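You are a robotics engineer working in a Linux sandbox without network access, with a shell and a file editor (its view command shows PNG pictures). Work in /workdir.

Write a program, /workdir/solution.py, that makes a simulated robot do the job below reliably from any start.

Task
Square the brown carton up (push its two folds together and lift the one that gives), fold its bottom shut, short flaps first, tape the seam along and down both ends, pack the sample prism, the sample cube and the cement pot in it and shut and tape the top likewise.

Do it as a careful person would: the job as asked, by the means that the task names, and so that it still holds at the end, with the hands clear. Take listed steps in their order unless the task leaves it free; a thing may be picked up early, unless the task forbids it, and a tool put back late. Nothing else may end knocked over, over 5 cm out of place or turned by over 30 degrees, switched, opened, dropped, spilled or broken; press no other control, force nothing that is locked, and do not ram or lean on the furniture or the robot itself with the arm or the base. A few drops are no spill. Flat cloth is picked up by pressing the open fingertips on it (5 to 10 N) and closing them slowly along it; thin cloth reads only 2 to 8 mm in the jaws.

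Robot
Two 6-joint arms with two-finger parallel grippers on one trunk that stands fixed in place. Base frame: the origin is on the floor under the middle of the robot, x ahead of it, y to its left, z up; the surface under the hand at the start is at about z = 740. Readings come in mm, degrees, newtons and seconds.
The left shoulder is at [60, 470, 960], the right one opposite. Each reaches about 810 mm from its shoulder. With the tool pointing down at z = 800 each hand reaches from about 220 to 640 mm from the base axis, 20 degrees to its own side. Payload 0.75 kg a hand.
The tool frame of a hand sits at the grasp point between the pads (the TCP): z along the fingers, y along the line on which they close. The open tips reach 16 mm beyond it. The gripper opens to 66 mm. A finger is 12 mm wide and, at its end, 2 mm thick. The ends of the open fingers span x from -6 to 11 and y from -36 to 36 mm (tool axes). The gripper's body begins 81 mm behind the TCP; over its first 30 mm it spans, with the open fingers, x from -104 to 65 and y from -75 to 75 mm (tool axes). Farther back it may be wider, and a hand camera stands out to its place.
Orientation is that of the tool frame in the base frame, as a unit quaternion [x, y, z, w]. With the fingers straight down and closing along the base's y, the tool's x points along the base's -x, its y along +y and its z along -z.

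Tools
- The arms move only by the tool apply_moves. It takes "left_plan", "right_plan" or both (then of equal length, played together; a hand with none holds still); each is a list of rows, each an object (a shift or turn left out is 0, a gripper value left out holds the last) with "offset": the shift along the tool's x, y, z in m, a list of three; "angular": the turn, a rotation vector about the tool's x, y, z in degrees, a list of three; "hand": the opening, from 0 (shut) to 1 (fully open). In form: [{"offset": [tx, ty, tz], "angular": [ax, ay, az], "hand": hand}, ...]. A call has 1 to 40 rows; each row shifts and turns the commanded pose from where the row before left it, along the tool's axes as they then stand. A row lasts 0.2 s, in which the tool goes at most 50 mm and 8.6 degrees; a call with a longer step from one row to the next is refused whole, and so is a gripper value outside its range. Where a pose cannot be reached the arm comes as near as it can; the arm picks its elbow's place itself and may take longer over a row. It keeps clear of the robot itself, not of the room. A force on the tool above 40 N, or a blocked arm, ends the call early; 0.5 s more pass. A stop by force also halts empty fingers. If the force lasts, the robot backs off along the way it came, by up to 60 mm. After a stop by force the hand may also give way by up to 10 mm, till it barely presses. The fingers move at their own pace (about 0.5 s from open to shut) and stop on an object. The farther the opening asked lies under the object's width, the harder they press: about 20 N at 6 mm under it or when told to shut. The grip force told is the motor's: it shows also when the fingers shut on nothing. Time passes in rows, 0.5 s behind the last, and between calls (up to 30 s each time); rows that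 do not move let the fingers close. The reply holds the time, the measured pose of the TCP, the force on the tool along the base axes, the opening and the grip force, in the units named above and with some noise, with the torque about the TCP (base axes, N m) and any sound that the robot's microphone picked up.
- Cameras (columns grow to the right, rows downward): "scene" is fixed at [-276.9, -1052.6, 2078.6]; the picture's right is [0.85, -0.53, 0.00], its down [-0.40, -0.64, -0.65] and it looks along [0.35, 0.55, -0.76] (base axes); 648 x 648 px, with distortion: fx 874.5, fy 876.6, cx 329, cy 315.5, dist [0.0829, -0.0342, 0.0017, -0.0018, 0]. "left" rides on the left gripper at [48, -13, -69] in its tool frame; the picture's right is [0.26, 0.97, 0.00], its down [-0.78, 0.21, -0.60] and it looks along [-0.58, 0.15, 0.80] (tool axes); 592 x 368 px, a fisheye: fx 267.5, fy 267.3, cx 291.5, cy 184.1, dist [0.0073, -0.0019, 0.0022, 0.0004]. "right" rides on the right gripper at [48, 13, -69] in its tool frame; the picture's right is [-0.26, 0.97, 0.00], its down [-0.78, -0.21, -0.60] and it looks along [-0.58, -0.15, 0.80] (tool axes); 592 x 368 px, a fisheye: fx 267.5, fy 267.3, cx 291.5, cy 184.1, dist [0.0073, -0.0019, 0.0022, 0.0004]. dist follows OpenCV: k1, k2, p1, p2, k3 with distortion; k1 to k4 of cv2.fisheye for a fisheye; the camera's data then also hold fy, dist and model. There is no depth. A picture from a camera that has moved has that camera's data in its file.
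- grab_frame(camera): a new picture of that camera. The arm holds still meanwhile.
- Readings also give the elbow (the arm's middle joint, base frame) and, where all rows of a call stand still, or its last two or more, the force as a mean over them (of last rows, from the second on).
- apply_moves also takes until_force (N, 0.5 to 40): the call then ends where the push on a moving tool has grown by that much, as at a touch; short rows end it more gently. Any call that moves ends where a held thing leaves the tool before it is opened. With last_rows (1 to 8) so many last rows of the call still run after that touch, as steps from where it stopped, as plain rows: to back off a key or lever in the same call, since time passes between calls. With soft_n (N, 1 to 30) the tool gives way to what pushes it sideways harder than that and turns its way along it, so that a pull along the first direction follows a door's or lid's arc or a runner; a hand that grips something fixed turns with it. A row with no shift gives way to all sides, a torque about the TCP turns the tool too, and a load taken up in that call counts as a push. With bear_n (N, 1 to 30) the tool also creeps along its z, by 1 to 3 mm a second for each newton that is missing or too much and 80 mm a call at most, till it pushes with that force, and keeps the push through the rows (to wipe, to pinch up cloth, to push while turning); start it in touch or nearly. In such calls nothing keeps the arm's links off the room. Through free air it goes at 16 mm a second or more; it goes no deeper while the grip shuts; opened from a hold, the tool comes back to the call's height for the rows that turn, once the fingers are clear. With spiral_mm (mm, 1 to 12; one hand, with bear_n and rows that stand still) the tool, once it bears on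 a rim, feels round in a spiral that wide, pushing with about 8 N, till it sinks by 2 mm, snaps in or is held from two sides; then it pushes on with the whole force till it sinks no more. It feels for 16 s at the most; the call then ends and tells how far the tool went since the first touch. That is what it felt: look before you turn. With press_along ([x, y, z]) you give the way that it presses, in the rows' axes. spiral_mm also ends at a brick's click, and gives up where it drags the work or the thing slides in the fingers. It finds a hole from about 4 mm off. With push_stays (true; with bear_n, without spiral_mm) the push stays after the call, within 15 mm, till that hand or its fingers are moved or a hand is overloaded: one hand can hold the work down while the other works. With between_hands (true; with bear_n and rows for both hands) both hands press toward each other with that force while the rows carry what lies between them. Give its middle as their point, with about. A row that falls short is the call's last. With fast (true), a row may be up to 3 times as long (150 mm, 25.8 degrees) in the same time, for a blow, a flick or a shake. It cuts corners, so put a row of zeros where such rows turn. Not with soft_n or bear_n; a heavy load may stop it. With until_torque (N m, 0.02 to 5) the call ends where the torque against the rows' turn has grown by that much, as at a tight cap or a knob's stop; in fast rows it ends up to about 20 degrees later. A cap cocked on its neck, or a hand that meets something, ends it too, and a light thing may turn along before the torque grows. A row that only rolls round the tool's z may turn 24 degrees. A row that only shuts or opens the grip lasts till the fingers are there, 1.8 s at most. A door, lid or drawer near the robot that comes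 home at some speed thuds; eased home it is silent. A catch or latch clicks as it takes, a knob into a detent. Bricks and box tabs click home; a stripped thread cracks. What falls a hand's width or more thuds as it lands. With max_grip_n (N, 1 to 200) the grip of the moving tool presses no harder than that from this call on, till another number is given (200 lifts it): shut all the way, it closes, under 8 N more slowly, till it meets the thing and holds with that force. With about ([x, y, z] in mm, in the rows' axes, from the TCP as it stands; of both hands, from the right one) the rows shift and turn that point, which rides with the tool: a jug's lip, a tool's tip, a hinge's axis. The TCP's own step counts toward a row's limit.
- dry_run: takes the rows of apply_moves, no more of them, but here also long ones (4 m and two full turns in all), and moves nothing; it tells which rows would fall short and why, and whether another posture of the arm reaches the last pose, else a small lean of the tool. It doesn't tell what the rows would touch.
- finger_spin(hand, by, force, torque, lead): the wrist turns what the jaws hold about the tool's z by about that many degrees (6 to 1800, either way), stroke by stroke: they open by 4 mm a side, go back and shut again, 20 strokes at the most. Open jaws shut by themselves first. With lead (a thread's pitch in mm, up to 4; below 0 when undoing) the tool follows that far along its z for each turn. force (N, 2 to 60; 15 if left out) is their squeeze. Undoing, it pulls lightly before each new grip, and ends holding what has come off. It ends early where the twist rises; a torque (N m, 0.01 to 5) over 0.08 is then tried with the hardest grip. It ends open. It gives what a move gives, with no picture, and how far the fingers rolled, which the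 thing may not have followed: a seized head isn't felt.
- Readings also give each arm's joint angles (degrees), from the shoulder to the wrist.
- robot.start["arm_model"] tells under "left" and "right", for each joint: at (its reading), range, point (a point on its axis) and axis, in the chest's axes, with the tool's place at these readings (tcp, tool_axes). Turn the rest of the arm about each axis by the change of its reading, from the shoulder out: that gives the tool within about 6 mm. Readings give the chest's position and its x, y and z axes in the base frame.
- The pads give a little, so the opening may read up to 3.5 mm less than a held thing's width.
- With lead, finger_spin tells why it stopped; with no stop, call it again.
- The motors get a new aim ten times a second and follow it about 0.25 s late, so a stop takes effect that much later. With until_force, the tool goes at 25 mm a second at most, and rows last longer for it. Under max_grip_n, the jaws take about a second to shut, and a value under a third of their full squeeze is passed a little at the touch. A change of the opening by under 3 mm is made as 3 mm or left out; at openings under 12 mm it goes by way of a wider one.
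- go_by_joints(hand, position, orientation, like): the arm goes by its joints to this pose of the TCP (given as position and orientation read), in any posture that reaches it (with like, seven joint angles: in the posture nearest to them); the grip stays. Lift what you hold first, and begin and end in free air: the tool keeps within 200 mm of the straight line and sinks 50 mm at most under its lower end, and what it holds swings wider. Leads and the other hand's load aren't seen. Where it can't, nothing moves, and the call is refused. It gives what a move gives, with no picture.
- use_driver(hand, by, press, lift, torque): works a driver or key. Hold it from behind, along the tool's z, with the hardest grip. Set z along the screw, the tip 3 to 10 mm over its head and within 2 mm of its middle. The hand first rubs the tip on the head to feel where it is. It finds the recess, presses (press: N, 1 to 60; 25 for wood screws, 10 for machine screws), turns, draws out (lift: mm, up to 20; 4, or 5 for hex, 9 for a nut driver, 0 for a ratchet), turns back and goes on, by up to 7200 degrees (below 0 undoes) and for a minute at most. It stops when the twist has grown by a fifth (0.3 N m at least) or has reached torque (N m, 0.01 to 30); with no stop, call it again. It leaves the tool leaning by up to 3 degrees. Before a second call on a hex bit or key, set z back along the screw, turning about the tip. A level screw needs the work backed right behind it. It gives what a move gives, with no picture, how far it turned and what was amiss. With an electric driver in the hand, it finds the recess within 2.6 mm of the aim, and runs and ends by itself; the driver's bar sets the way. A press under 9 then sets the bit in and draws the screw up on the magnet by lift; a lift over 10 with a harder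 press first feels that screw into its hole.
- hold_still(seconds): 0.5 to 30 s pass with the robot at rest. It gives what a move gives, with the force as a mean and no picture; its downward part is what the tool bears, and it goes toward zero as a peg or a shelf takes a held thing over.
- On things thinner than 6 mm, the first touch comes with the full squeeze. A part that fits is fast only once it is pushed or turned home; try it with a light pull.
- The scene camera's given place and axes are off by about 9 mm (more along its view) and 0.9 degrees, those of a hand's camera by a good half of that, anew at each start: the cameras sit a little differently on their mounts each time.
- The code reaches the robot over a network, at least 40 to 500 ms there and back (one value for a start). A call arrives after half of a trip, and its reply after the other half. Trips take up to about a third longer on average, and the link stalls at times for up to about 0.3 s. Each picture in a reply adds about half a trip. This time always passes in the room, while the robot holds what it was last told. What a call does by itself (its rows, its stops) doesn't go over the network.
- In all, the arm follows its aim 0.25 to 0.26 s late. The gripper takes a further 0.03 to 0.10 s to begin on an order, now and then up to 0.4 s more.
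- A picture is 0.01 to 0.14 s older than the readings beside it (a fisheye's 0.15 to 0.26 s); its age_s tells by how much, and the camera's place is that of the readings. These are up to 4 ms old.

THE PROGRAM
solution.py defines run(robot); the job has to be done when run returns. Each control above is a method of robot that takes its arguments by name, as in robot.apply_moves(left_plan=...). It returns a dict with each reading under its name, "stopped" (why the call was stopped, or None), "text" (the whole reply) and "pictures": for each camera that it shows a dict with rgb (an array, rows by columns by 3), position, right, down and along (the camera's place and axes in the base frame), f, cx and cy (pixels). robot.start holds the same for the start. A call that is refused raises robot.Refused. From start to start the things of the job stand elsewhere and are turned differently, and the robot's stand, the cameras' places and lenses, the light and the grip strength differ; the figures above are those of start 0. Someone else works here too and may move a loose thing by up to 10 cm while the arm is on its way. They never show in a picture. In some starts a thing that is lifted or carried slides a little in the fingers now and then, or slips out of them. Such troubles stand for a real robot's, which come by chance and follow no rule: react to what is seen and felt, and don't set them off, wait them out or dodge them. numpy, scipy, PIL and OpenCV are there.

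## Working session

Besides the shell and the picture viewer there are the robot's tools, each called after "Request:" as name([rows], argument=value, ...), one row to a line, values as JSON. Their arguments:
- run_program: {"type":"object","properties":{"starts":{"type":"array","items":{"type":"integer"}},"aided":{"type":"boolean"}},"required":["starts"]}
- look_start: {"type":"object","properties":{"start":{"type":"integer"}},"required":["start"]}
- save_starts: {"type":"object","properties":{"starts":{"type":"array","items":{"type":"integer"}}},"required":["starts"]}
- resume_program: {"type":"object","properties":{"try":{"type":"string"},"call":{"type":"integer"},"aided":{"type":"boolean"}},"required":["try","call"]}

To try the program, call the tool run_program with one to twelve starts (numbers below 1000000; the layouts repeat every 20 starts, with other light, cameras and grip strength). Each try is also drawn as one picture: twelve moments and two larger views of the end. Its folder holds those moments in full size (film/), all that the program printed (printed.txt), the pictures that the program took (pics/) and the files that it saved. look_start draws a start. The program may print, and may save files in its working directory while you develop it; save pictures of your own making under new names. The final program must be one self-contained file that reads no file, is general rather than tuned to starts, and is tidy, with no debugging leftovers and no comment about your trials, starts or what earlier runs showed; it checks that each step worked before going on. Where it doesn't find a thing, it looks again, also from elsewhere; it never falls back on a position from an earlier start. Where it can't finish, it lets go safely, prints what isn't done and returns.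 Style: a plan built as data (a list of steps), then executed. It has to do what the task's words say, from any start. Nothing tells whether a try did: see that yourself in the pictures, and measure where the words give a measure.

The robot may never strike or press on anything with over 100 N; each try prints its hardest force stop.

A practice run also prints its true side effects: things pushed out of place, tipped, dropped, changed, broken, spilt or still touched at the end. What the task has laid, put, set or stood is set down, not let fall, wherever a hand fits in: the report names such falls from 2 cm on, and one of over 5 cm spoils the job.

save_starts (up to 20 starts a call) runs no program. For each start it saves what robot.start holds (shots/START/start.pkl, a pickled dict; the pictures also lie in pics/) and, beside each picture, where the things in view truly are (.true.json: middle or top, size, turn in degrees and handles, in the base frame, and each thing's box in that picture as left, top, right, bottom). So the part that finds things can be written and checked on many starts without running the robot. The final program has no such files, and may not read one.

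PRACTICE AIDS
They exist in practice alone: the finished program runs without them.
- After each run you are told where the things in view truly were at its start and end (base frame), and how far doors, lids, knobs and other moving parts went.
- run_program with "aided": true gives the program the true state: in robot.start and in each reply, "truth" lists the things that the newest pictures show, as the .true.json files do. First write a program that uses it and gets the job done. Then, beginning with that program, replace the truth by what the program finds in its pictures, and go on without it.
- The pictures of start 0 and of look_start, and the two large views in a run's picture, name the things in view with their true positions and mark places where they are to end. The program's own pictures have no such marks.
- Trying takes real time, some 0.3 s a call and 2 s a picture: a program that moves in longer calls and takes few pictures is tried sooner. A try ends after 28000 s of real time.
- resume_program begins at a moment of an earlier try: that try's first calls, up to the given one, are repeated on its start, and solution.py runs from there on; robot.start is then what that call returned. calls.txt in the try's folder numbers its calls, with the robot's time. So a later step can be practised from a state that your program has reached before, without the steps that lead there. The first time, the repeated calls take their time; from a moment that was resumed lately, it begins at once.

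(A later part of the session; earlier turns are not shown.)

```bash
cd /workdir && ls src dev && cat dev/build
```

```text
dev:
build
c
cal1.py
cal2.py
cal3.py
cal4.py
calib.py
core.py
dry.py
dump.py
fake.py
fake_more.py
geo.py
gf.py
go
goods_eval.py
gun_eval.py
h
jumps.py
k
known.pkl
l
lat.py
lat2.py
lateral.py
layouts.py
lg
lib.py
mk.py
onto.py
patch.py
r
rect.py
rk.py
s
seat_eval.py
show.py
stiff.py
sub.py
tape_tab.py
tapes.py
truth14.pkl
up.py
vis0.py
wall.py
x0.py
x1.py
x10.py
x11.py
x12.py
x13.py
x14.py
x15.py
x16.py
x17.py
x18.py
x19.py
x2.py
x20.py
x21.py
x22.py
x23.py
x24.py
x25.py
x26.py
x27.py
x28.py
x29.py
x3.py
x30.py
x31.py
x32.py
x33.py
x34.py
x35.py
x36.py
x37.py
x38.py
x39.py
x4.py
x40.py
x41.py
x42.py
x43.py
x5.py
x6.py
x60.py
x61
x61a
x62
x63
x64
x7.py
x8.py
x9.py
xbot.py
xhelp.py

src:
a_head.py
b_arm.py
c_vision.py
d_things.py
e_job.py
f_goods.py
g_carton.py
h_tape.py
z_plan.py
#!/usr/bin/env python3
"""build [final] [from TRY[:START] STEP] [until STEP] [extra FILE]"""
import sys, glob, os, pickle, re
os.chdir('/workdir'); a = sys.argv[1:]
src = ''.join(open(f).read() for f in sorted(glob.glob('src/[a-z]_*.py')))
if 'final' in a: src = ''.join(l for l in src.splitlines(True) if not l.rstrip().endswith('#dev'))
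else:
    src += open('dev/patch.py').read()
    if 'extra' in a: src += open('dev/' + a[a.index('extra') + 1]).read()
    if 'from' in a:
        t, step = a[a.index('from') + 1:][:2]; t = t.split(':')
        d = glob.glob(f'runs/{int(t[0]):03d}_start{t[1] if len(t) > 1 else "*"}')[0]
        s = [s for s in pickle.load(open(d + '/dev.pkl', 'rb'))['states'] if s[0].startswith(step.split('#')[0])][int((step + '#-1').split('#')[1])]
        name = a[a.index('as') + 1] if 'as' in a else s[0]
        src += f'RESUME = {(name, s[1], s[2])!r}\n'; print(d, 'call', s[1], s[0])
    if 'upset' in a: src += 'UPSET = True\n'
    if 'until' in a: src += f"UNTIL = [s.name for s in PLAN if s.name.startswith({a[a.index('until') + 1]!r})][0]\n"
compile(src, 'solution.py', 'exec'); open('solution.py', 'w').write(src)
```

```bash
cd /workdir && dev/build && wc -l solution.py && cat dev/s && cat src/z_plan.py
```

```text
2731 solution.py
#!/bin/bash
# dev/s TRY : per start, the last step, troubles and sounds
for d in $(ls -dv /workdir/runs/$(printf %03d $1)_start*); do
  echo "$(basename $d): $(grep '=====' $d/log.txt | tail -1 | cut -c1-60) | $(tail -1 $d/log.txt)"
  grep -E "TROUBLE|Trouble:|Error|stopped'|thud" $d/log.txt | cut -c1-${W:-170} | head -${N:-8} | sed 's/^/     /'
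done
# ---------------------------------------------------------------------------------------- plan

# After trouble in a step the robot regroups and goes on from the step named as `again`, or from the same one.
# A step that finds its work done passes.
Step = namedtuple("Step", "name action arguments again", defaults=((), None))
PLAN = [
    Step("calibrate", calibrate),
    Step("survey", survey),
    Step("make room", make_room),
    Step("open", open_carton),
    Step("square", square_up, again="open"),
    Step("stand", stand_bottom_up, again="open"),
    Step("centre bottom", centre_carton),
    Step("shut bottom", shut_bottom, again="centre bottom"),
    Step("take gun", take_gun, again="centre bottom"),
    Step("tape bottom", tape_seam, again="centre bottom"),
    Step("gun back", put_gun_back),
    Step("check bottom", check_tape, again="centre bottom"),
    Step("turn upright", turn_upright),
    Step("centre top", centre_carton),
    Step("pack prism", pack, (PRISM,), again="centre top"),
    Step("pack cube", pack, (CUBE,), again="centre top"),
    Step("pack pot", pack, (POT,), again="centre top"),
    Step("shut top", shut_top, again="centre top"),
    Step("take gun again", take_gun, again="centre top"),
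    Step("tape top", tape_seam, again="centre top"),
    Step("gun back again", put_gun_back),
    Step("check top", check_tape, again="centre top"),
    Step("hands clear", Job.go_home),
]
TRIES = 5
FAULTS = (Trouble, ValueError, ArithmeticError, LookupError)


def withdraw(job, side):
    """Draws a hand back from whatever it is at, and up."""
    arm = job.arms[side]
    with suppress(Trouble):
        job.move(speed=5, **{side: arm.goal})
    if side not in job.holds and arm.width > 5:
        job.grip(side, 1)
    for _ in range(3):
        back, up = -45 * arm.goal[:3, 2], 60 * Z
        ways = ((up, up / 2 + back), (up,), (back,)) if back[2] > 20 else ((back, up), (back,), (up,))
        for steps in ways if job.clearance(side, arm.aim) < 20 else ():
            with suppress(Trouble):
                job.shift(side, *steps, speed=12)
                break


def let_go(job):
    """Sets down what the hands still hold and takes them out of the way, but for one that holds the seam."""
    job.call("hold_still", seconds=2)
    for side in [side for side in job.holds if job.arms[side].width < 10]:
        job.forget_hold(side)
    log('  let go', job.pressing, job.carton and apply(inv(job.carton.frame), job.left.tip))  #dev
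    if job.pressing and abs(apply(inv(job.carton.frame), job.left.tip)[2] - TOP) > 9:
        job.pressing = False
        job.relax("left")
    free = SIDES[job.pressing:]
    for side in free:
        withdraw(job, side)
    if "left" in job.holds:
        good, hold = job.holds["left"]
        put_down(job, free_spot(job, good, job.left.goal @ hold, [(2, working_room(job))]))
    if "right" in job.holds:
        lay_gun_down(job)
    job.go_home(*free)


def regroup(job):
    """Frees the hands after trouble, and finds again what may have moved."""
    let_go(job)
    if job.gun_home is None:
        return
    if job.pressing:
        with suppress(Trouble):
            job.look_round_carton(("right",))
    else:
        find_carton(job)
        lost = [good for good in GOODS if good.name not in job.places and good.name not in job.packed]
        if lost:
            job.find_goods(lost)


def run(robot):
    job, troubles, names = Job(robot), Counter(), [step.name for step in PLAN]
    number, done, upset = 0, 0, False
    while number < len(PLAN) and max(troubles.values(), default=0) < TRIES:
        step = PLAN[number]
        if skip_step(job, number, step): number += 1; continue  #dev
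        try:
            if upset:
                regroup(job)
                upset = False
            step.action(job, *step.arguments)
            number += 1
            done = max(done, number)
        except FAULTS as trouble:
            log('TROUBLE', trouble if isinstance(trouble, Trouble) else traceback.format_exc())  #dev
            print(f"{step.name}: {trouble}")
            troubles[step.name] += 1
            if step.again and not upset:
                number = names.index(step.again)
            upset = True
    if number < len(PLAN):
        job.pressing = False
        with suppress(*FAULTS):
            let_go(job)
        print("not done:", "; ".join(names[done:]))
```

Request:
run_program(starts=[62,63,71,65,67,82,83,91], aided=true)

```text
start 62: the program ran to its end; ended at 1932 s after 1287 calls; force stops 0; side effects: none; picture: runs/118_start62/film.png
truly, at the start (base frame, mm): brown carton middle [282.0, -102.0, 742.0], turned -107.0 degrees; sample prism middle [474.0, 245.0, 760.0], turned 47.0 degrees; brown carton inside top [234.0, -88.0, 828.0], turned -107.0 degrees; sample cube middle [303.0, 107.0, 765.0], turned -111.0 degrees; cement pot middle [248.0, 230.0, 763.0], turned 139.0 degrees; brown carton left wall middle [292.0, -68.0, 749.0], turned to 2.0 degrees (shut 90.0, open 0.0); brown carton left bottom flap middle [201.0, -41.0, 749.0], turned to 0.0 degrees (shut 90.0, open 0.0); brown carton left top flap middle [383.0, -95.0, 749.0], turned to 0.0 degrees (shut 90.0, open 0.0); brown carton front bottom flap middle [187.0, -74.0, 742.0], turned to 0.0 degrees (shut 90.0, open 0.0); brown carton front top flap middle [376.0, -130.0, 742.0], turned to 0.0 degrees (shut 90.0, open 0.0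); brown carton back wall middle [233.0, -265.0, 752.0], turned to 178.0 degrees (shut 90.0, open 0.0); brown carton back bottom flap middle [139.0, -237.0, 752.0], turned to 0.0 degrees (shut 90.0, open 0.0); brown carton back top flap middle [328.0, -293.0, 752.0], turned to 0.0 degrees (shut 90.0, open 0.0); brown carton right wall middle [223.0, -299.0, 745.0], turned to 2.0 degrees (shut 90.0, open 0.0); brown carton right top flap middle [314.0, -325.0, 745.0], turned to -0.0 degrees (shut 90.0, open 0.0)
truly, at the end (base frame, mm): brown carton middle [412.0, -84.0, 797.0], turned -94.0 degrees; blue tape gun middle [358.0, -547.0, 769.0], turned 37.0 degrees; brown carton right top flap middle [320.0, -156.0, 849.0], turned to 90.6 degrees (shut 90.0, open 0.0)
truly, parts that move: brown carton left wall turns from 90 (shut) to 0 (open) degrees: 2 at the start, 2 to 134.9 on the way, 89.9 at the end; brown carton left bottom flap turns from 90 (shut) to 0 (open) degrees: 0 at the start, 0 to 160.4 on the way, 89.7 at the end; brown carton left top flap turns from 90 (shut) to 0 (open) degrees: 0 at the start, 0 to 112.3 on the way, 90 at the end; brown carton front bottom flap turns from 90 (shut) to 0 (open) degrees: 0 at the start, 0 to 90.7 on the way, 90.2 at the end; brown carton front top flap turns from 90 (shut) to 0 (open) degrees: 0 at the start, -1.7 to 90.6 on the way, 90.1 at the end; brown carton back wall turns from 90 (shut) to 0 (open) degrees: 178 at the start, 45.1 to 178 on the way, 90.1 at the end; brown carton back bottom flap turns from 90 (shut) to 0 (open) degrees: 0 at the start, -0.1 to 90.7 on the way, 90 at the end; brown carton back top flap turns from 90 (shut) to 0 (open) degrees: 0 at the start, -2 to 90.3 on the way, 90.3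 at the end
pack prism: the sample prism is no longer under the hand

start 63: the program ran to its end; ended at 2611 s after 1549 calls; force stops 0; side effects: none; picture: runs/118_start63/film.png
truly, at the start (base frame, mm): brown carton middle [285.0, -77.0, 742.0], turned -86.0 degrees; sample prism middle [542.0, 85.0, 760.0], turned -36.0 degrees; brown carton inside top [236.0, -81.0, 828.0], turned -86.0 degrees; sample cube middle [298.0, 110.0, 765.0], turned -45.0 degrees; cement pot middle [366.0, 203.0, 763.0], turned 167.0 degrees; brown carton back wall middle [296.0, -247.0, 752.0], turned to 178.0 degrees (shut 90.0, open 0.0); brown carton back top flap middle [395.0, -241.0, 752.0], turned to 0.0 degrees (shut 90.0, open 0.0); brown carton left wall middle [283.0, -42.0, 749.0], turned to 2.0 degrees (shut 90.0, open 0.0); brown carton front top flap middle [384.0, -71.0, 742.0], turned to 0.0 degrees (shut 90.0, open 0.0); brown carton left top flap middle [378.0, -36.0, 749.0], turned to 0.0 degrees (shut 90.0, open 0.0); brown carton back bottom flap middle [198.0, -253.0, 752.0], turned to 0.0 degrees (shut 90.0, open 0.0); brown carton front bottom flap middle [187.0, -84.0, 742.0], turned to 0.0 degrees (shut 90.0, open 0.0); brown carton left bottom flap middle [188.0, -49.0, 749.0], turned to 0.0 degrees (shut 90.0, open 0.0)
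truly, at the end (base frame, mm): brown carton middle [397.0, -81.0, 797.0], turned -93.0 degrees; blue tape gun middle [446.0, -561.0, 769.0], turned 17.0 degrees; brown carton right top flap middle [305.0, -158.0, 849.0], turned to 90.6 degrees (shut 90.0, open 0.0)
truly, parts that move: brown carton back wall turns from 90 (shut) to 0 (open) degrees: 178 at the start, 46.3 to 178 on the way, 91.9 at the end; brown carton back top flap turns from 90 (shut) to 0 (open) degrees: 0 at the start, -1 to 90.3 on the way, 90.3 at the end; brown carton left wall turns from 90 (shut) to 0 (open) degrees: 2 at the start, 2 to 133.7 on the way, 88.1 at the end; brown carton front top flap turns from 90 (shut) to 0 (open) degrees: 0 at the start, -0.8 to 90.9 on the way, 89.9 at the end; brown carton left top flap turns from 90 (shut) to 0 (open) degrees: 0 at the start, 0 to 113.2 on the way, 90 at the end; brown carton back bottom flap turns from 90 (shut) to 0 (open) degrees: 0 at the start, 0 to 90.3 on the way, 90 at the end; brown carton front bottom flap turns from 90 (shut) to 0 (open) degrees: 0 at the start, 0 to 90.4 on the way, 90 at the end; brown carton left bottom flap turns from 90 (shut) to 0 (open) degrees: 0 at the start, 0 to 160.4 on the way, 89.7 at the end
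make room: stopped in row 7 (left hand): the held thing left the tool
tape bottom: the tape has not gone on in one strip
take gun: stopped in row 10 (right hand): the held thing left the tool
tape bottom: stopped in row 12 (right hand): the held thing left the tool

start 71: the program ran to its end; ended at 1479 s after 1085 calls; force stops 0; side effects: none; picture: runs/118_start71/film.png
truly, at the start (base frame, mm): brown carton middle [428.0, -152.0, 742.0], turned -99.0 degrees; sample prism middle [659.0, 99.0, 760.0], turned 51.0 degrees; brown carton inside top [379.0, -144.0, 828.0], turned -99.0 degrees; sample cube middle [403.0, 93.0, 765.0], turned 10.0 degrees; cement pot middle [538.0, 189.0, 763.0], turned 44.0 degrees; brown carton back wall middle [402.0, -320.0, 752.0], turned to 178.0 degrees (shut 90.0, open 0.0); brown carton back bottom flap middle [304.0, -304.0, 752.0], turned to 0.0 degrees (shut 90.0, open 0.0); brown carton back top flap middle [500.0, -335.0, 752.0], turned to 0.0 degrees (shut 90.0, open 0.0); brown carton left wall middle [434.0, -117.0, 749.0], turned to 2.0 degrees (shut 90.0, open 0.0); brown carton front bottom flap middle [330.0, -136.0, 742.0], turned to 0.0 degrees (shut 90.0, open 0.0); brown carton left bottom flap middle [340.0, -102.0, 749.0], turned to 0.0 degrees (shut 90.0, open 0.0); brown carton front top flap middle [526.0, -167.0, 742.0], turned to 0.0 degrees (shut 90.0, open 0.0); brown carton left top flap middle [527.0, -132.0, 749.0], turned to 0.0 degrees (shut 90.0, open 0.0); blue tape gun middle [431.0, -580.0, 769.0], turned 10.0 degrees
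truly, at the end (base frame, mm): brown carton middle [420.0, -74.0, 797.0], turned -89.0 degrees; blue tape gun middle [431.0, -583.0, 769.0], turned 10.0 degrees; brown carton right top flap middle [333.0, -157.0, 849.0], turned to 90.0 degrees (shut 90.0, open 0.0)
truly, parts that move: brown carton back wall turns from 90 (shut) to 0 (open) degrees: 178 at the start, 45.8 to 178 on the way, 92 at the end; brown carton back bottom flap turns from 90 (shut) to 0 (open) degrees: 0 at the start, 0 to 90.3 on the way, 90 at the end; brown carton back top flap turns from 90 (shut) to 0 (open) degrees: 0 at the start, -1.4 to 90.3 on the way, 90.3 at the end; brown carton left wall turns from 90 (shut) to 0 (open) degrees: 2 at the start, 2 to 134.2 on the way, 88 at the end; brown carton front bottom flap turns from 90 (shut) to 0 (open) degrees: 0 at the start, 0 to 90.3 on the way, 90 at the end; brown carton left bottom flap turns from 90 (shut) to 0 (open) degrees: 0 at the start, 0 to 159.1 on the way, 89.8 at the end; brown carton front top flap turns from 90 (shut) to 0 (open) degrees: 0 at the start, -0.5 to 90.9 on the way, 90.1 at the end; brown carton left top flap turns from 90 (shut) to 0 (open) degrees: 0 at the start, 0 to 114.6 on the way, 90 at the end

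start 65: the program ran to its end; ended at 1944 s after 1292 calls; force stops 0; side effects: none; picture: runs/118_start65/film.png
truly, at the start (base frame, mm): brown carton middle [286.0, -157.0, 742.0], turned -66.0 degrees; sample prism middle [571.0, 40.0, 760.0], turned -162.0 degrees; brown carton inside top [240.0, -177.0, 828.0], turned -66.0 degrees; sample cube middle [393.0, 43.0, 765.0], turned 62.0 degrees; cement pot middle [323.0, 146.0, 763.0], turned -66.0 degrees; brown carton back wall middle [354.0, -313.0, 752.0], turned to 178.0 degrees (shut 90.0, open 0.0); brown carton back top flap middle [444.0, -273.0, 752.0], turned to 0.0 degrees (shut 90.0, open 0.0); brown carton back bottom flap middle [263.0, -352.0, 752.0], turned to 0.0 degrees (shut 90.0, open 0.0); brown carton left wall middle [272.0, -125.0, 749.0], turned to 2.0 degrees (shut 90.0, open 0.0); brown carton front top flap middle [376.0, -117.0, 742.0], turned to 0.0 degrees (shut 90.0, open 0.0); brown carton left top flap middle [359.0, -87.0, 749.0], turned to 0.0 degrees (shut 90.0, open 0.0); brown carton front bottom flap middle [195.0, -197.0, 742.0], turned to 0.0 degrees (shut 90.0, open 0.0); brown carton left bottom flap middle [185.0, -163.0, 749.0], turned to 0.0 degrees (shut 90.0, open 0.0); blue tape gun middle [441.0, -537.0, 769.0], turned 8.0 degrees; leaflet middle [724.0, -284.0, 873.0], turned -89.0 degrees
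truly, at the end (base frame, mm): brown carton middle [405.0, -84.0, 797.0], turned -92.0 degrees; blue tape gun middle [440.0, -540.0, 769.0], turned 8.0 degrees; brown carton right top flap middle [315.0, -161.0, 849.0], turned to 90.4 degrees (shut 90.0, open 0.0)
truly, parts that move: brown carton back wall turns from 90 (shut) to 0 (open) degrees: 178 at the start, 46.1 to 178 on the way, 90.7 at the end; brown carton back top flap turns from 90 (shut) to 0 (open) degrees: 0 at the start, -1.6 to 90.3 on the way, 90.3 at the end; brown carton back bottom flap turns from 90 (shut) to 0 (open) degrees: 0 at the start, 0 to 90.6 on the way, 90 at the end; brown carton left wall turns from 90 (shut) to 0 (open) degrees: 2 at the start, 2 to 133.9 on the way, 89.3 at the end; brown carton front top flap turns from 90 (shut) to 0 (open) degrees: 0 at the start, -0.1 to 90.6 on the way, 90 at the end; brown carton left top flap turns from 90 (shut) to 0 (open) degrees: 0 at the start, 0 to 113.5 on the way, 90 at the end; brown carton front bottom flap turns from 90 (shut) to 0 (open) degrees: 0 at the start, 0 to 90.5 on the way, 90 at the end; brown carton left bottom flap turns from 90 (shut) to 0 (open) degrees: 0 at the start, 0 to 160.1 on the way, 89.7 at the end
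make room: stopped in row 7 (left hand): the held thing left the tool
make room: stopped in row 6 (left hand): the held thing left the tool
pack prism: the sample prism lies too far out to be lifted

start 67: the program ran to its end; ended at 1509 s after 1095 calls; force stops 0; side effects: none; picture: runs/118_start67/film.png
truly, at the start (base frame, mm): brown carton middle [307.0, -143.0, 742.0], turned -81.0 degrees; sample prism middle [466.0, 32.0, 760.0], turned -65.0 degrees; brown carton inside top [258.0, -151.0, 828.0], turned -81.0 degrees; sample cube middle [611.0, 36.0, 765.0], turned -141.0 degrees; cement pot middle [461.0, 192.0, 763.0], turned -106.0 degrees; brown carton left top flap middle [395.0, -93.0, 749.0], turned to 0.0 degrees (shut 90.0, open 0.0); brown carton left wall middle [301.0, -108.0, 749.0], turned to 2.0 degrees (shut 90.0, open 0.0); brown carton front top flap middle [404.0, -127.0, 742.0], turned to 0.0 degrees (shut 90.0, open 0.0); brown carton left bottom flap middle [208.0, -124.0, 749.0], turned to 0.0 degrees (shut 90.0, open 0.0); brown carton front bottom flap middle [209.0, -159.0, 742.0], turned to 0.0 degrees (shut 90.0, open 0.0); brown carton back wall middle [334.0, -311.0, 752.0], turned to 178.0 degrees (shut 90.0, open 0.0); brown carton back top flap middle [432.0, -295.0, 752.0], turned to 0.0 degrees (shut 90.0, open 0.0); brown carton back bottom flap middle [236.0, -327.0, 752.0], turned to 0.0 degrees (shut 90.0, open 0.0)
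truly, at the end (base frame, mm): brown carton middle [402.0, -78.0, 797.0], turned -91.0 degrees; brown carton right top flap middle [313.0, -158.0, 849.0], turned to 90.0 degrees (shut 90.0, open 0.0)
truly, parts that move: brown carton left top flap turns from 90 (shut) to 0 (open) degrees: 0 at the start, 0 to 114.5 on the way, 90 at the end; brown carton left wall turns from 90 (shut) to 0 (open) degrees: 2 at the start, 2 to 133.4 on the way, 87.7 at the end; brown carton front top flap turns from 90 (shut) to 0 (open) degrees: 0 at the start, -0.9 to 90.9 on the way, 90.1 at the end; brown carton left bottom flap turns from 90 (shut) to 0 (open) degrees: 0 at the start, 0 to 160.1 on the way, 89.7 at the end; brown carton front bottom flap turns from 90 (shut) to 0 (open) degrees: 0 at the start, 0 to 90.3 on the way, 90 at the end; brown carton back wall turns from 90 (shut) to 0 (open) degrees: 178 at the start, 46.6 to 178 on the way, 92.3 at the end; brown carton back top flap turns from 90 (shut) to 0 (open) degrees: 0 at the start, -0.8 to 90.3 on the way, 90.3 at the end; brown carton back bottom flap turns from 90 (shut) to 0 (open) degrees: 0 at the start, -0.1 to 90.3 on the way, 90 at the end

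start 82: the program ran to its end; ended at 1710 s after 1107 calls; force stops 0; side effects: none; picture: runs/118_start82/film.png
truly, at the start (base frame, mm): brown carton middle [282.0, -102.0, 742.0], turned -107.0 degrees; sample prism middle [474.0, 245.0, 760.0], turned 47.0 degrees; brown carton inside top [234.0, -88.0, 828.0], turned -107.0 degrees; sample cube middle [303.0, 107.0, 765.0], turned -111.0 degrees; cement pot middle [248.0, 230.0, 763.0], turned 139.0 degrees; brown carton left top flap middle [383.0, -95.0, 749.0], turned to 0.0 degrees (shut 90.0, open 0.0); brown carton left wall middle [292.0, -68.0, 749.0], turned to 2.0 degrees (shut 90.0, open 0.0); brown carton front top flap middle [377.0, -130.0, 742.0], turned to 0.0 degrees (shut 90.0, open 0.0); brown carton left bottom flap middle [201.0, -41.0, 749.0], turned to 0.0 degrees (shut 90.0, open 0.0); brown carton front bottom flap middle [187.0, -74.0, 742.0], turned to 0.0 degrees (shut 90.0, open 0.0); brown carton back top flap middle [328.0, -293.0, 752.0], turned to 0.0 degrees (shut 90.0, open 0.0); brown carton back wall middle [233.0, -265.0, 752.0], turned to 178.0 degrees (shut 90.0, open 0.0); brown carton back bottom flap middle [139.0, -237.0, 752.0], turned to 0.0 degrees (shut 90.0, open 0.0); leaflet middle [683.0, -131.0, 873.0], turned -82.0 degrees
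truly, at the end (base frame, mm): brown carton middle [417.0, -81.0, 797.0], turned -90.0 degrees; blue tape gun middle [357.0, -549.0, 769.0], turned 37.0 degrees; brown carton right top flap middle [330.0, -161.0, 849.0], turned to 90.1 degrees (shut 90.0, open 0.0)
truly, parts that move: brown carton left top flap turns from 90 (shut) to 0 (open) degrees: 0 at the start, 0 to 113.8 on the way, 90 at the end; brown carton left wall turns from 90 (shut) to 0 (open) degrees: 2 at the start, 2 to 133.7 on the way, 89.1 at the end; brown carton front top flap turns from 90 (shut) to 0 (open) degrees: 0 at the start, -0.8 to 91.1 on the way, 90 at the end; brown carton left bottom flap turns from 90 (shut) to 0 (open) degrees: 0 at the start, 0 to 160 on the way, 89.7 at the end; brown carton front bottom flap turns from 90 (shut) to 0 (open) degrees: 0 at the start, 0 to 90.5 on the way, 90.2 at the end; brown carton back top flap turns from 90 (shut) to 0 (open) degrees: 0 at the start, -0.8 to 90.3 on the way, 90.3 at the end; brown carton back wall turns from 90 (shut) to 0 (open) degrees: 178 at the start, 46.3 to 178 on the way, 90.9 at the end; brown carton back bottom flap turns from 90 (shut) to 0 (open) degrees: 0 at the start, 0 to 90.6 on the way, 90 at the end

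start 83: the program ran to its end; ended at 2028 s after 1162 calls; force stops 0; side effects: none; picture: runs/118_start83/film.png
truly, at the start (base frame, mm): brown carton middle [285.0, -77.0, 742.0], turned -86.0 degrees; sample prism middle [542.0, 85.0, 760.0], turned -36.0 degrees; brown carton inside top [236.0, -81.0, 828.0], turned -86.0 degrees; sample cube middle [298.0, 110.0, 765.0], turned -45.0 degrees; cement pot middle [366.0, 203.0, 763.0], turned 167.0 degrees; brown carton left wall middle [283.0, -42.0, 749.0], turned to 2.0 degrees (shut 90.0, open 0.0); brown carton front top flap middle [384.0, -71.0, 742.0], turned to 0.0 degrees (shut 90.0, open 0.0); brown carton left top flap middle [378.0, -36.0, 749.0], turned to 0.0 degrees (shut 90.0, open 0.0); brown carton back wall middle [296.0, -247.0, 752.0], turned to 178.0 degrees (shut 90.0, open 0.0); brown carton back top flap middle [395.0, -241.0, 752.0], turned to 0.0 degrees (shut 90.0, open 0.0); brown carton right wall middle [299.0, -282.0, 745.0], turned to 2.0 degrees (shut 90.0, open 0.0); brown carton front bottom flap middle [187.0, -84.0, 742.0], turned to 0.0 degrees (shut 90.0, open 0.0); brown carton left bottom flap middle [188.0, -49.0, 749.0], turned to 0.0 degrees (shut 90.0, open 0.0); brown carton right top flap middle [393.0, -276.0, 745.0], turned to -0.0 degrees (shut 90.0, open 0.0); brown carton back bottom flap middle [198.0, -253.0, 752.0], turned to 0.0 degrees (shut 90.0, open 0.0); brown carton right bottom flap middle [204.0, -288.0, 745.0], turned to -0.0 degrees (shut 90.0, open 0.0)
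truly, at the end (base frame, mm): brown carton middle [397.0, -79.0, 797.0], turned -93.0 degrees; blue tape gun middle [444.0, -560.0, 769.0], turned 18.0 degrees; brown carton right top flap middle [306.0, -155.0, 848.0], turned to 91.2 degrees (shut 90.0, open 0.0)
truly, parts that move: brown carton left wall turns from 90 (shut) to 0 (open) degrees: 2 at the start, 2 to 133.6 on the way, 88.6 at the end; brown carton front top flap turns from 90 (shut) to 0 (open) degrees: 0 at the start, -0.6 to 91.1 on the way, 90 at the end; brown carton left top flap turns from 90 (shut) to 0 (open) degrees: 0 at the start, 0 to 113.3 on the way, 90 at the end; brown carton back wall turns from 90 (shut) to 0 (open) degrees: 178 at the start, 46.4 to 178 on the way, 91.4 at the end; brown carton back top flap turns from 90 (shut) to 0 (open) degrees: 0 at the start, -0.4 to 90.3 on the way, 90.3 at the end; brown carton right wall turns from 90 (shut) to 0 (open) degrees: 2 at the start, 2 to 133.6 on the way, 88.6 at the end; brown carton front bottom flap turns from 90 (shut) to 0 (open) degrees: 0 at the start, 0 to 90.4 on the way, 90 at the end; brown carton left bottom flap turns from 90 (shut) to 0 (open) degrees: 0 at the start, 0 to 159.6 on the way, 89.7 at the end

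start 91: the program ran to its end; ended at 1592 s after 1194 calls; force stops 0; side effects: none; picture: runs/118_start91/film.png
truly, at the start (base frame, mm): brown carton middle [428.0, -152.0, 742.0], turned -99.0 degrees; sample prism middle [659.0, 99.0, 760.0], turned 51.0 degrees; brown carton inside top [379.0, -144.0, 828.0], turned -99.0 degrees; sample cube middle [403.0, 93.0, 765.0], turned 10.0 degrees; cement pot middle [538.0, 189.0, 763.0], turned 44.0 degrees; brown carton left bottom flap middle [340.0, -102.0, 749.0], turned to 0.0 degrees (shut 90.0, open 0.0); brown carton left wall middle [434.0, -117.0, 749.0], turned to 2.0 degrees (shut 90.0, open 0.0); brown carton front bottom flap middle [330.0, -136.0, 742.0], turned to 0.0 degrees (shut 90.0, open 0.0); brown carton back bottom flap middle [304.0, -304.0, 752.0], turned to 0.0 degrees (shut 90.0, open 0.0); brown carton back wall middle [402.0, -320.0, 752.0], turned to 178.0 degrees (shut 90.0, open 0.0); brown carton right bottom flap middle [303.0, -340.0, 745.0], turned to -0.0 degrees (shut 90.0, open 0.0); brown carton left top flap middle [527.0, -132.0, 749.0], turned to 0.0 degrees (shut 90.0, open 0.0); brown carton right wall middle [396.0, -354.0, 745.0], turned to 2.0 degrees (shut 90.0, open 0.0); brown carton front top flap middle [526.0, -167.0, 742.0], turned to 0.0 degrees (shut 90.0, open 0.0); brown carton back top flap middle [500.0, -335.0, 752.0], turned to 0.0 degrees (shut 90.0, open 0.0); brown carton right top flap middle [490.0, -369.0, 745.0], turned to -0.0 degrees (shut 90.0, open 0.0)
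truly, at the end (base frame, mm): brown carton middle [424.0, -71.0, 797.0], turned -89.0 degrees; blue tape gun middle [432.0, -582.0, 769.0], turned 9.0 degrees; brown carton right top flap middle [337.0, -154.0, 847.0], turned to 92.8 degrees (shut 90.0, open 0.0)
truly, parts that move: brown carton left bottom flap turns from 90 (shut) to 0 (open) degrees: 0 at the start, 0 to 159.8 on the way, 89.7 at the end; brown carton left wall turns from 90 (shut) to 0 (open) degrees: 2 at the start, 2 to 133.9 on the way, 87.8 at the end; brown carton front bottom flap turns from 90 (shut) to 0 (open) degrees: 0 at the start, 0 to 90.3 on the way, 90 at the end; brown carton back bottom flap turns from 90 (shut) to 0 (open) degrees: 0 at the start, 0 to 90.3 on the way, 90 at the end; brown carton back wall turns from 90 (shut) to 0 (open) degrees: 178 at the start, 46.1 to 178 on the way, 92.2 at the end; brown carton right bottom flap turns from 90 (shut) to 0 (open) degrees: -0 at the start, -0 to 158.4 on the way, 89.7 at the end; brown carton left top flap turns from 90 (shut) to 0 (open) degrees: 0 at the start, 0 to 114.9 on the way, 90 at the end; brown carton right wall turns from 90 (shut) to 0 (open) degrees: 2 at the start, 2 to 133.9 on the way, 87.8 at the end
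shut top: the carton does not stay in its place
```

```bash
cd /workdir && cp -r src src_118 && dev/s 118 && grep -h agreement runs/118_*/log.txt | cut -c1-150; python3 dev/wall.py 118 2>&1 | tail -30
```

```text
118_start62: [1276] ===== hands clear clock 1926 cpu 157 | [1278] end clock 1931 cpu 158
     [822] TROUBLE the sample prism is no longer under the hand
118_start63: [1540] ===== hands clear clock 2605 cpu 278 | [1542] end clock 2610 cpu 278
     [225]   ! {'stopped': 'stopped in row 7 (left hand): the held thing left the tool; the commanded pose is now the measured one'}
     [226] TROUBLE stopped in row 7 (left hand): the held thing left the tool
     [720] TROUBLE the tape has not gone on in one strip
     [772]   ! {'stopped': 'stopped in row 10 (right hand): the held thing left the tool; the commanded pose is now the measured one'}
     [774] TROUBLE stopped in row 10 (right hand): the held thing left the tool
     [828]   ! {'stopped': 'stopped in row 12 (right hand): the held thing left the tool; the commanded pose is now the measured one', 'heard': 'thud'}
     [830] TROUBLE stopped in row 12 (right hand): the held thing left the tool
118_start65: [1284] ===== hands clear clock 1938 cpu 172 | [1286] end clock 1943 cpu 172
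     [214]   ! {'stopped': 'stopped in row 7 (left hand): the held thing left the tool; the commanded pose is now the measured one'}
     [215] TROUBLE stopped in row 7 (left hand): the held thing left the tool
     [264]   ! {'stopped': 'stopped in row 6 (left hand): the held thing left the tool; the commanded pose is now the measured one'}
     [265] TROUBLE stopped in row 6 (left hand): the held thing left the tool
     [844] TROUBLE the sample prism lies too far out to be lifted
118_start67: [1085] ===== hands clear clock 1504 cpu 146 | [1087] end clock 1509 cpu 146
118_start71: [1081] ===== hands clear clock 1474 cpu 140 | [1083] end clock 1479 cpu 141
118_start82: [1092] ===== hands clear clock 1704 cpu 141 | [1094] end clock 1709 cpu 141
118_start83: [1154] ===== hands clear clock 2021 cpu 139 | [1156] end clock 2027 cpu 139
118_start91: [1191] ===== hands clear clock 1587 cpu 147 | [1193] end clock 1591 cpu 147
     [844] TROUBLE the carton does not stay in its place
[130] agreement 0.95 1.0 25 errors [-0.05  0.71 -0.15 -0.12  2.37 -3.17  0.71  2.72 -4.7  -0.63 -0.7   0.    3.47  0.64  1.06  0.07  0.14  0.2 ] [-1.1
[139] agreement 0.69 0.98 24 errors [ 0.38  0.46 -0.48 -0.34 -1.67 -1.57 -0.06  1.72 -0.61 -0.55  0.35 -0.02  2.12  2.08  8.69 -0.6  -0.09  0.1 ] [-0.
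[121] agreement 0.95 0.99 24 errors [ 0.45  0.55 -0.85 -1.86  1.71 -0.31  0.37  1.25 -1.42 -0.53  0.53 -0.03 -0.05  1.31 -7.6   0.11 -0.39  0.02] [ 1.
[122] agreement 0.94 0.98 24 errors [ 0.21  0.91 -0.59 -1.98 -1.95  1.27 -2.5  -2.56  2.42 -0.25  0.38 -0.    0.85  0.55  5.78 -0.99 -0.32 -0.08] [ 0.
[113] agreement 0.97 1.0 24 errors [ 0.53  0.86 -0.34 -0.71 -1.77  1.91 -3.03  0.77 -0.96 -0.3  -0.49 -0.04 -0.07  1.95 -3.29  0.18  0.18 -0.12] [ 0.2
[128] agreement 0.94 0.99 24 errors [-0.43  0.26  0.07 -0.15  2.32 -4.63  0.74  1.06 -1.27 -0.25 -0.12  0.03  2.12 -0.89 -7.9  -0.13 -0.27  0.29] [-1.
[126] agreement 0.98 1.0 25 errors [ 0.33 -0.   -0.13 -0.31 -1.68 -1.46 -0.78  0.89 -2.51 -0.59  0.45 -0.02  1.56  0.65 -6.24 -0.54 -0.49  0.09] [-0.6
[115] agreement 0.97 1.0 25 errors [ 0.61  0.85 -0.21 -0.65 -1.81  2.13 -1.2  -1.86 -2.41 -0.35 -0.64 -0.04 -2.5  -2.53 -4.48 -0.32 -0.38 -0.13] [-0.0
118:62 b grip0 -78/-81 grip -84/-79 rk 5.9/5.8 p -75 a -136/-134 n -4/4 h 11/15 | 15@3R 30R 40RR 58
118:62 t grip0 -79/-82 grip -83/-81 rk 6.7/6.6 p -76 a -136/-135 n -1/8 h 9/11 | 11@3R 28R 42RR 51
118:63 b grip0 -76/-79 grip -72/-78 rk 4.6/6.4 p -78 a -128/-136 n -0/4 h 12/7 | 7@3R 23R 33R 41R
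118:63 b grip0 -74/-76 grip -72/-74 rk 5.0/6.5 p -80 a -130/-137 n 1/4 h 8/5 | 5@3R 22R 33R 43R
118:63 t grip0 -76/-78 grip -81/-83 rk 5.5/6.7 p -78 a -130/-135 n 0/3 h 7/5 | 5@3R 25R 34R 43R
118:65 b grip0 -80/-82 grip -84/-81 rk 4.8/4.3 p -78 a -134/-132 n -4/3 h 13/15 | 15@3 11@4R 27R 42RR 52
118:65 t grip0 -81/-84 grip -84/-82 rk 5.3/5.7 p -79 a -134/-135 n -2/4 h 14/17 | 17@3 16@4R 29R 42RR 47
118:67 b grip0 -80/-77 grip -86/-85 rk 6.7/5.8 p -76 a -137/-134 n -3/-6 h 12/12 | 12@3 9@4R 25 37R 46R
118:67 t grip0 -79/-77 grip -81/-81 rk 7.5/5.8 p -76 a -138/-132 n -6/-9 h 12/10 | 10@3 10@4 9@5R 22R 36R 45R
118:71 b grip0 -77/-80 grip -82/-78 rk 5.3/4.8 p -77 a -134/-135 n -3/-1 h 10/15 | 15@3R 31R 41RR 49
118:71 t grip0 -79/-81 grip -83/-80 rk 5.7/5.4 p -77 a -135/-137 n -6/-6 h 13/17 | 17@3RR 27 36 37R 46
118:82 b grip0 -81/-81 grip -81/-81 rk 5.4/5.0 p -78 a -136/-132 n -2/7 h 13/13 | 13@3 6@4R 26R 37R 47R
118:82 t grip0 -81/-81 grip -80/-81 rk 5.9/4.9 p -78 a -136/-130 n -3/9 h 13/12 | 12@3 12@4R 28R 37R 48R
118:83 b grip0 -80/-81 grip -80/-80 rk 4.8/4.8 p -78 a -133/-134 n -2/-1 h 13/13 | 13@3R 23R 35R 48R
118:83 t grip0 -79/-80 grip -79/-79 rk 5.4/5.6 p -77 a -134/-136 n -3/-2 h 10/10 | 10@3R 26R 38RR 50
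118:91 b grip0 -82/-81 grip -82/-80 rk 5.8/5.4 p -77 a -135/-138 n -0/-2 h 14/16 | 16@3R 27R 40RR 51
118:91 t grip0 -83/-83 grip -83/-82 rk 5.0/5.2 p -78 a -135/-140 n 0/2 h 13/15 | 15@3R 26RR 39RRR 47
```

```bash
cd /workdir && python3 dev/tapes.py 118:62 118:63 118:71 118:65 118:67 118:82 118:83 118:91 2>&1 | tail -20
```

```text
(no output)
```

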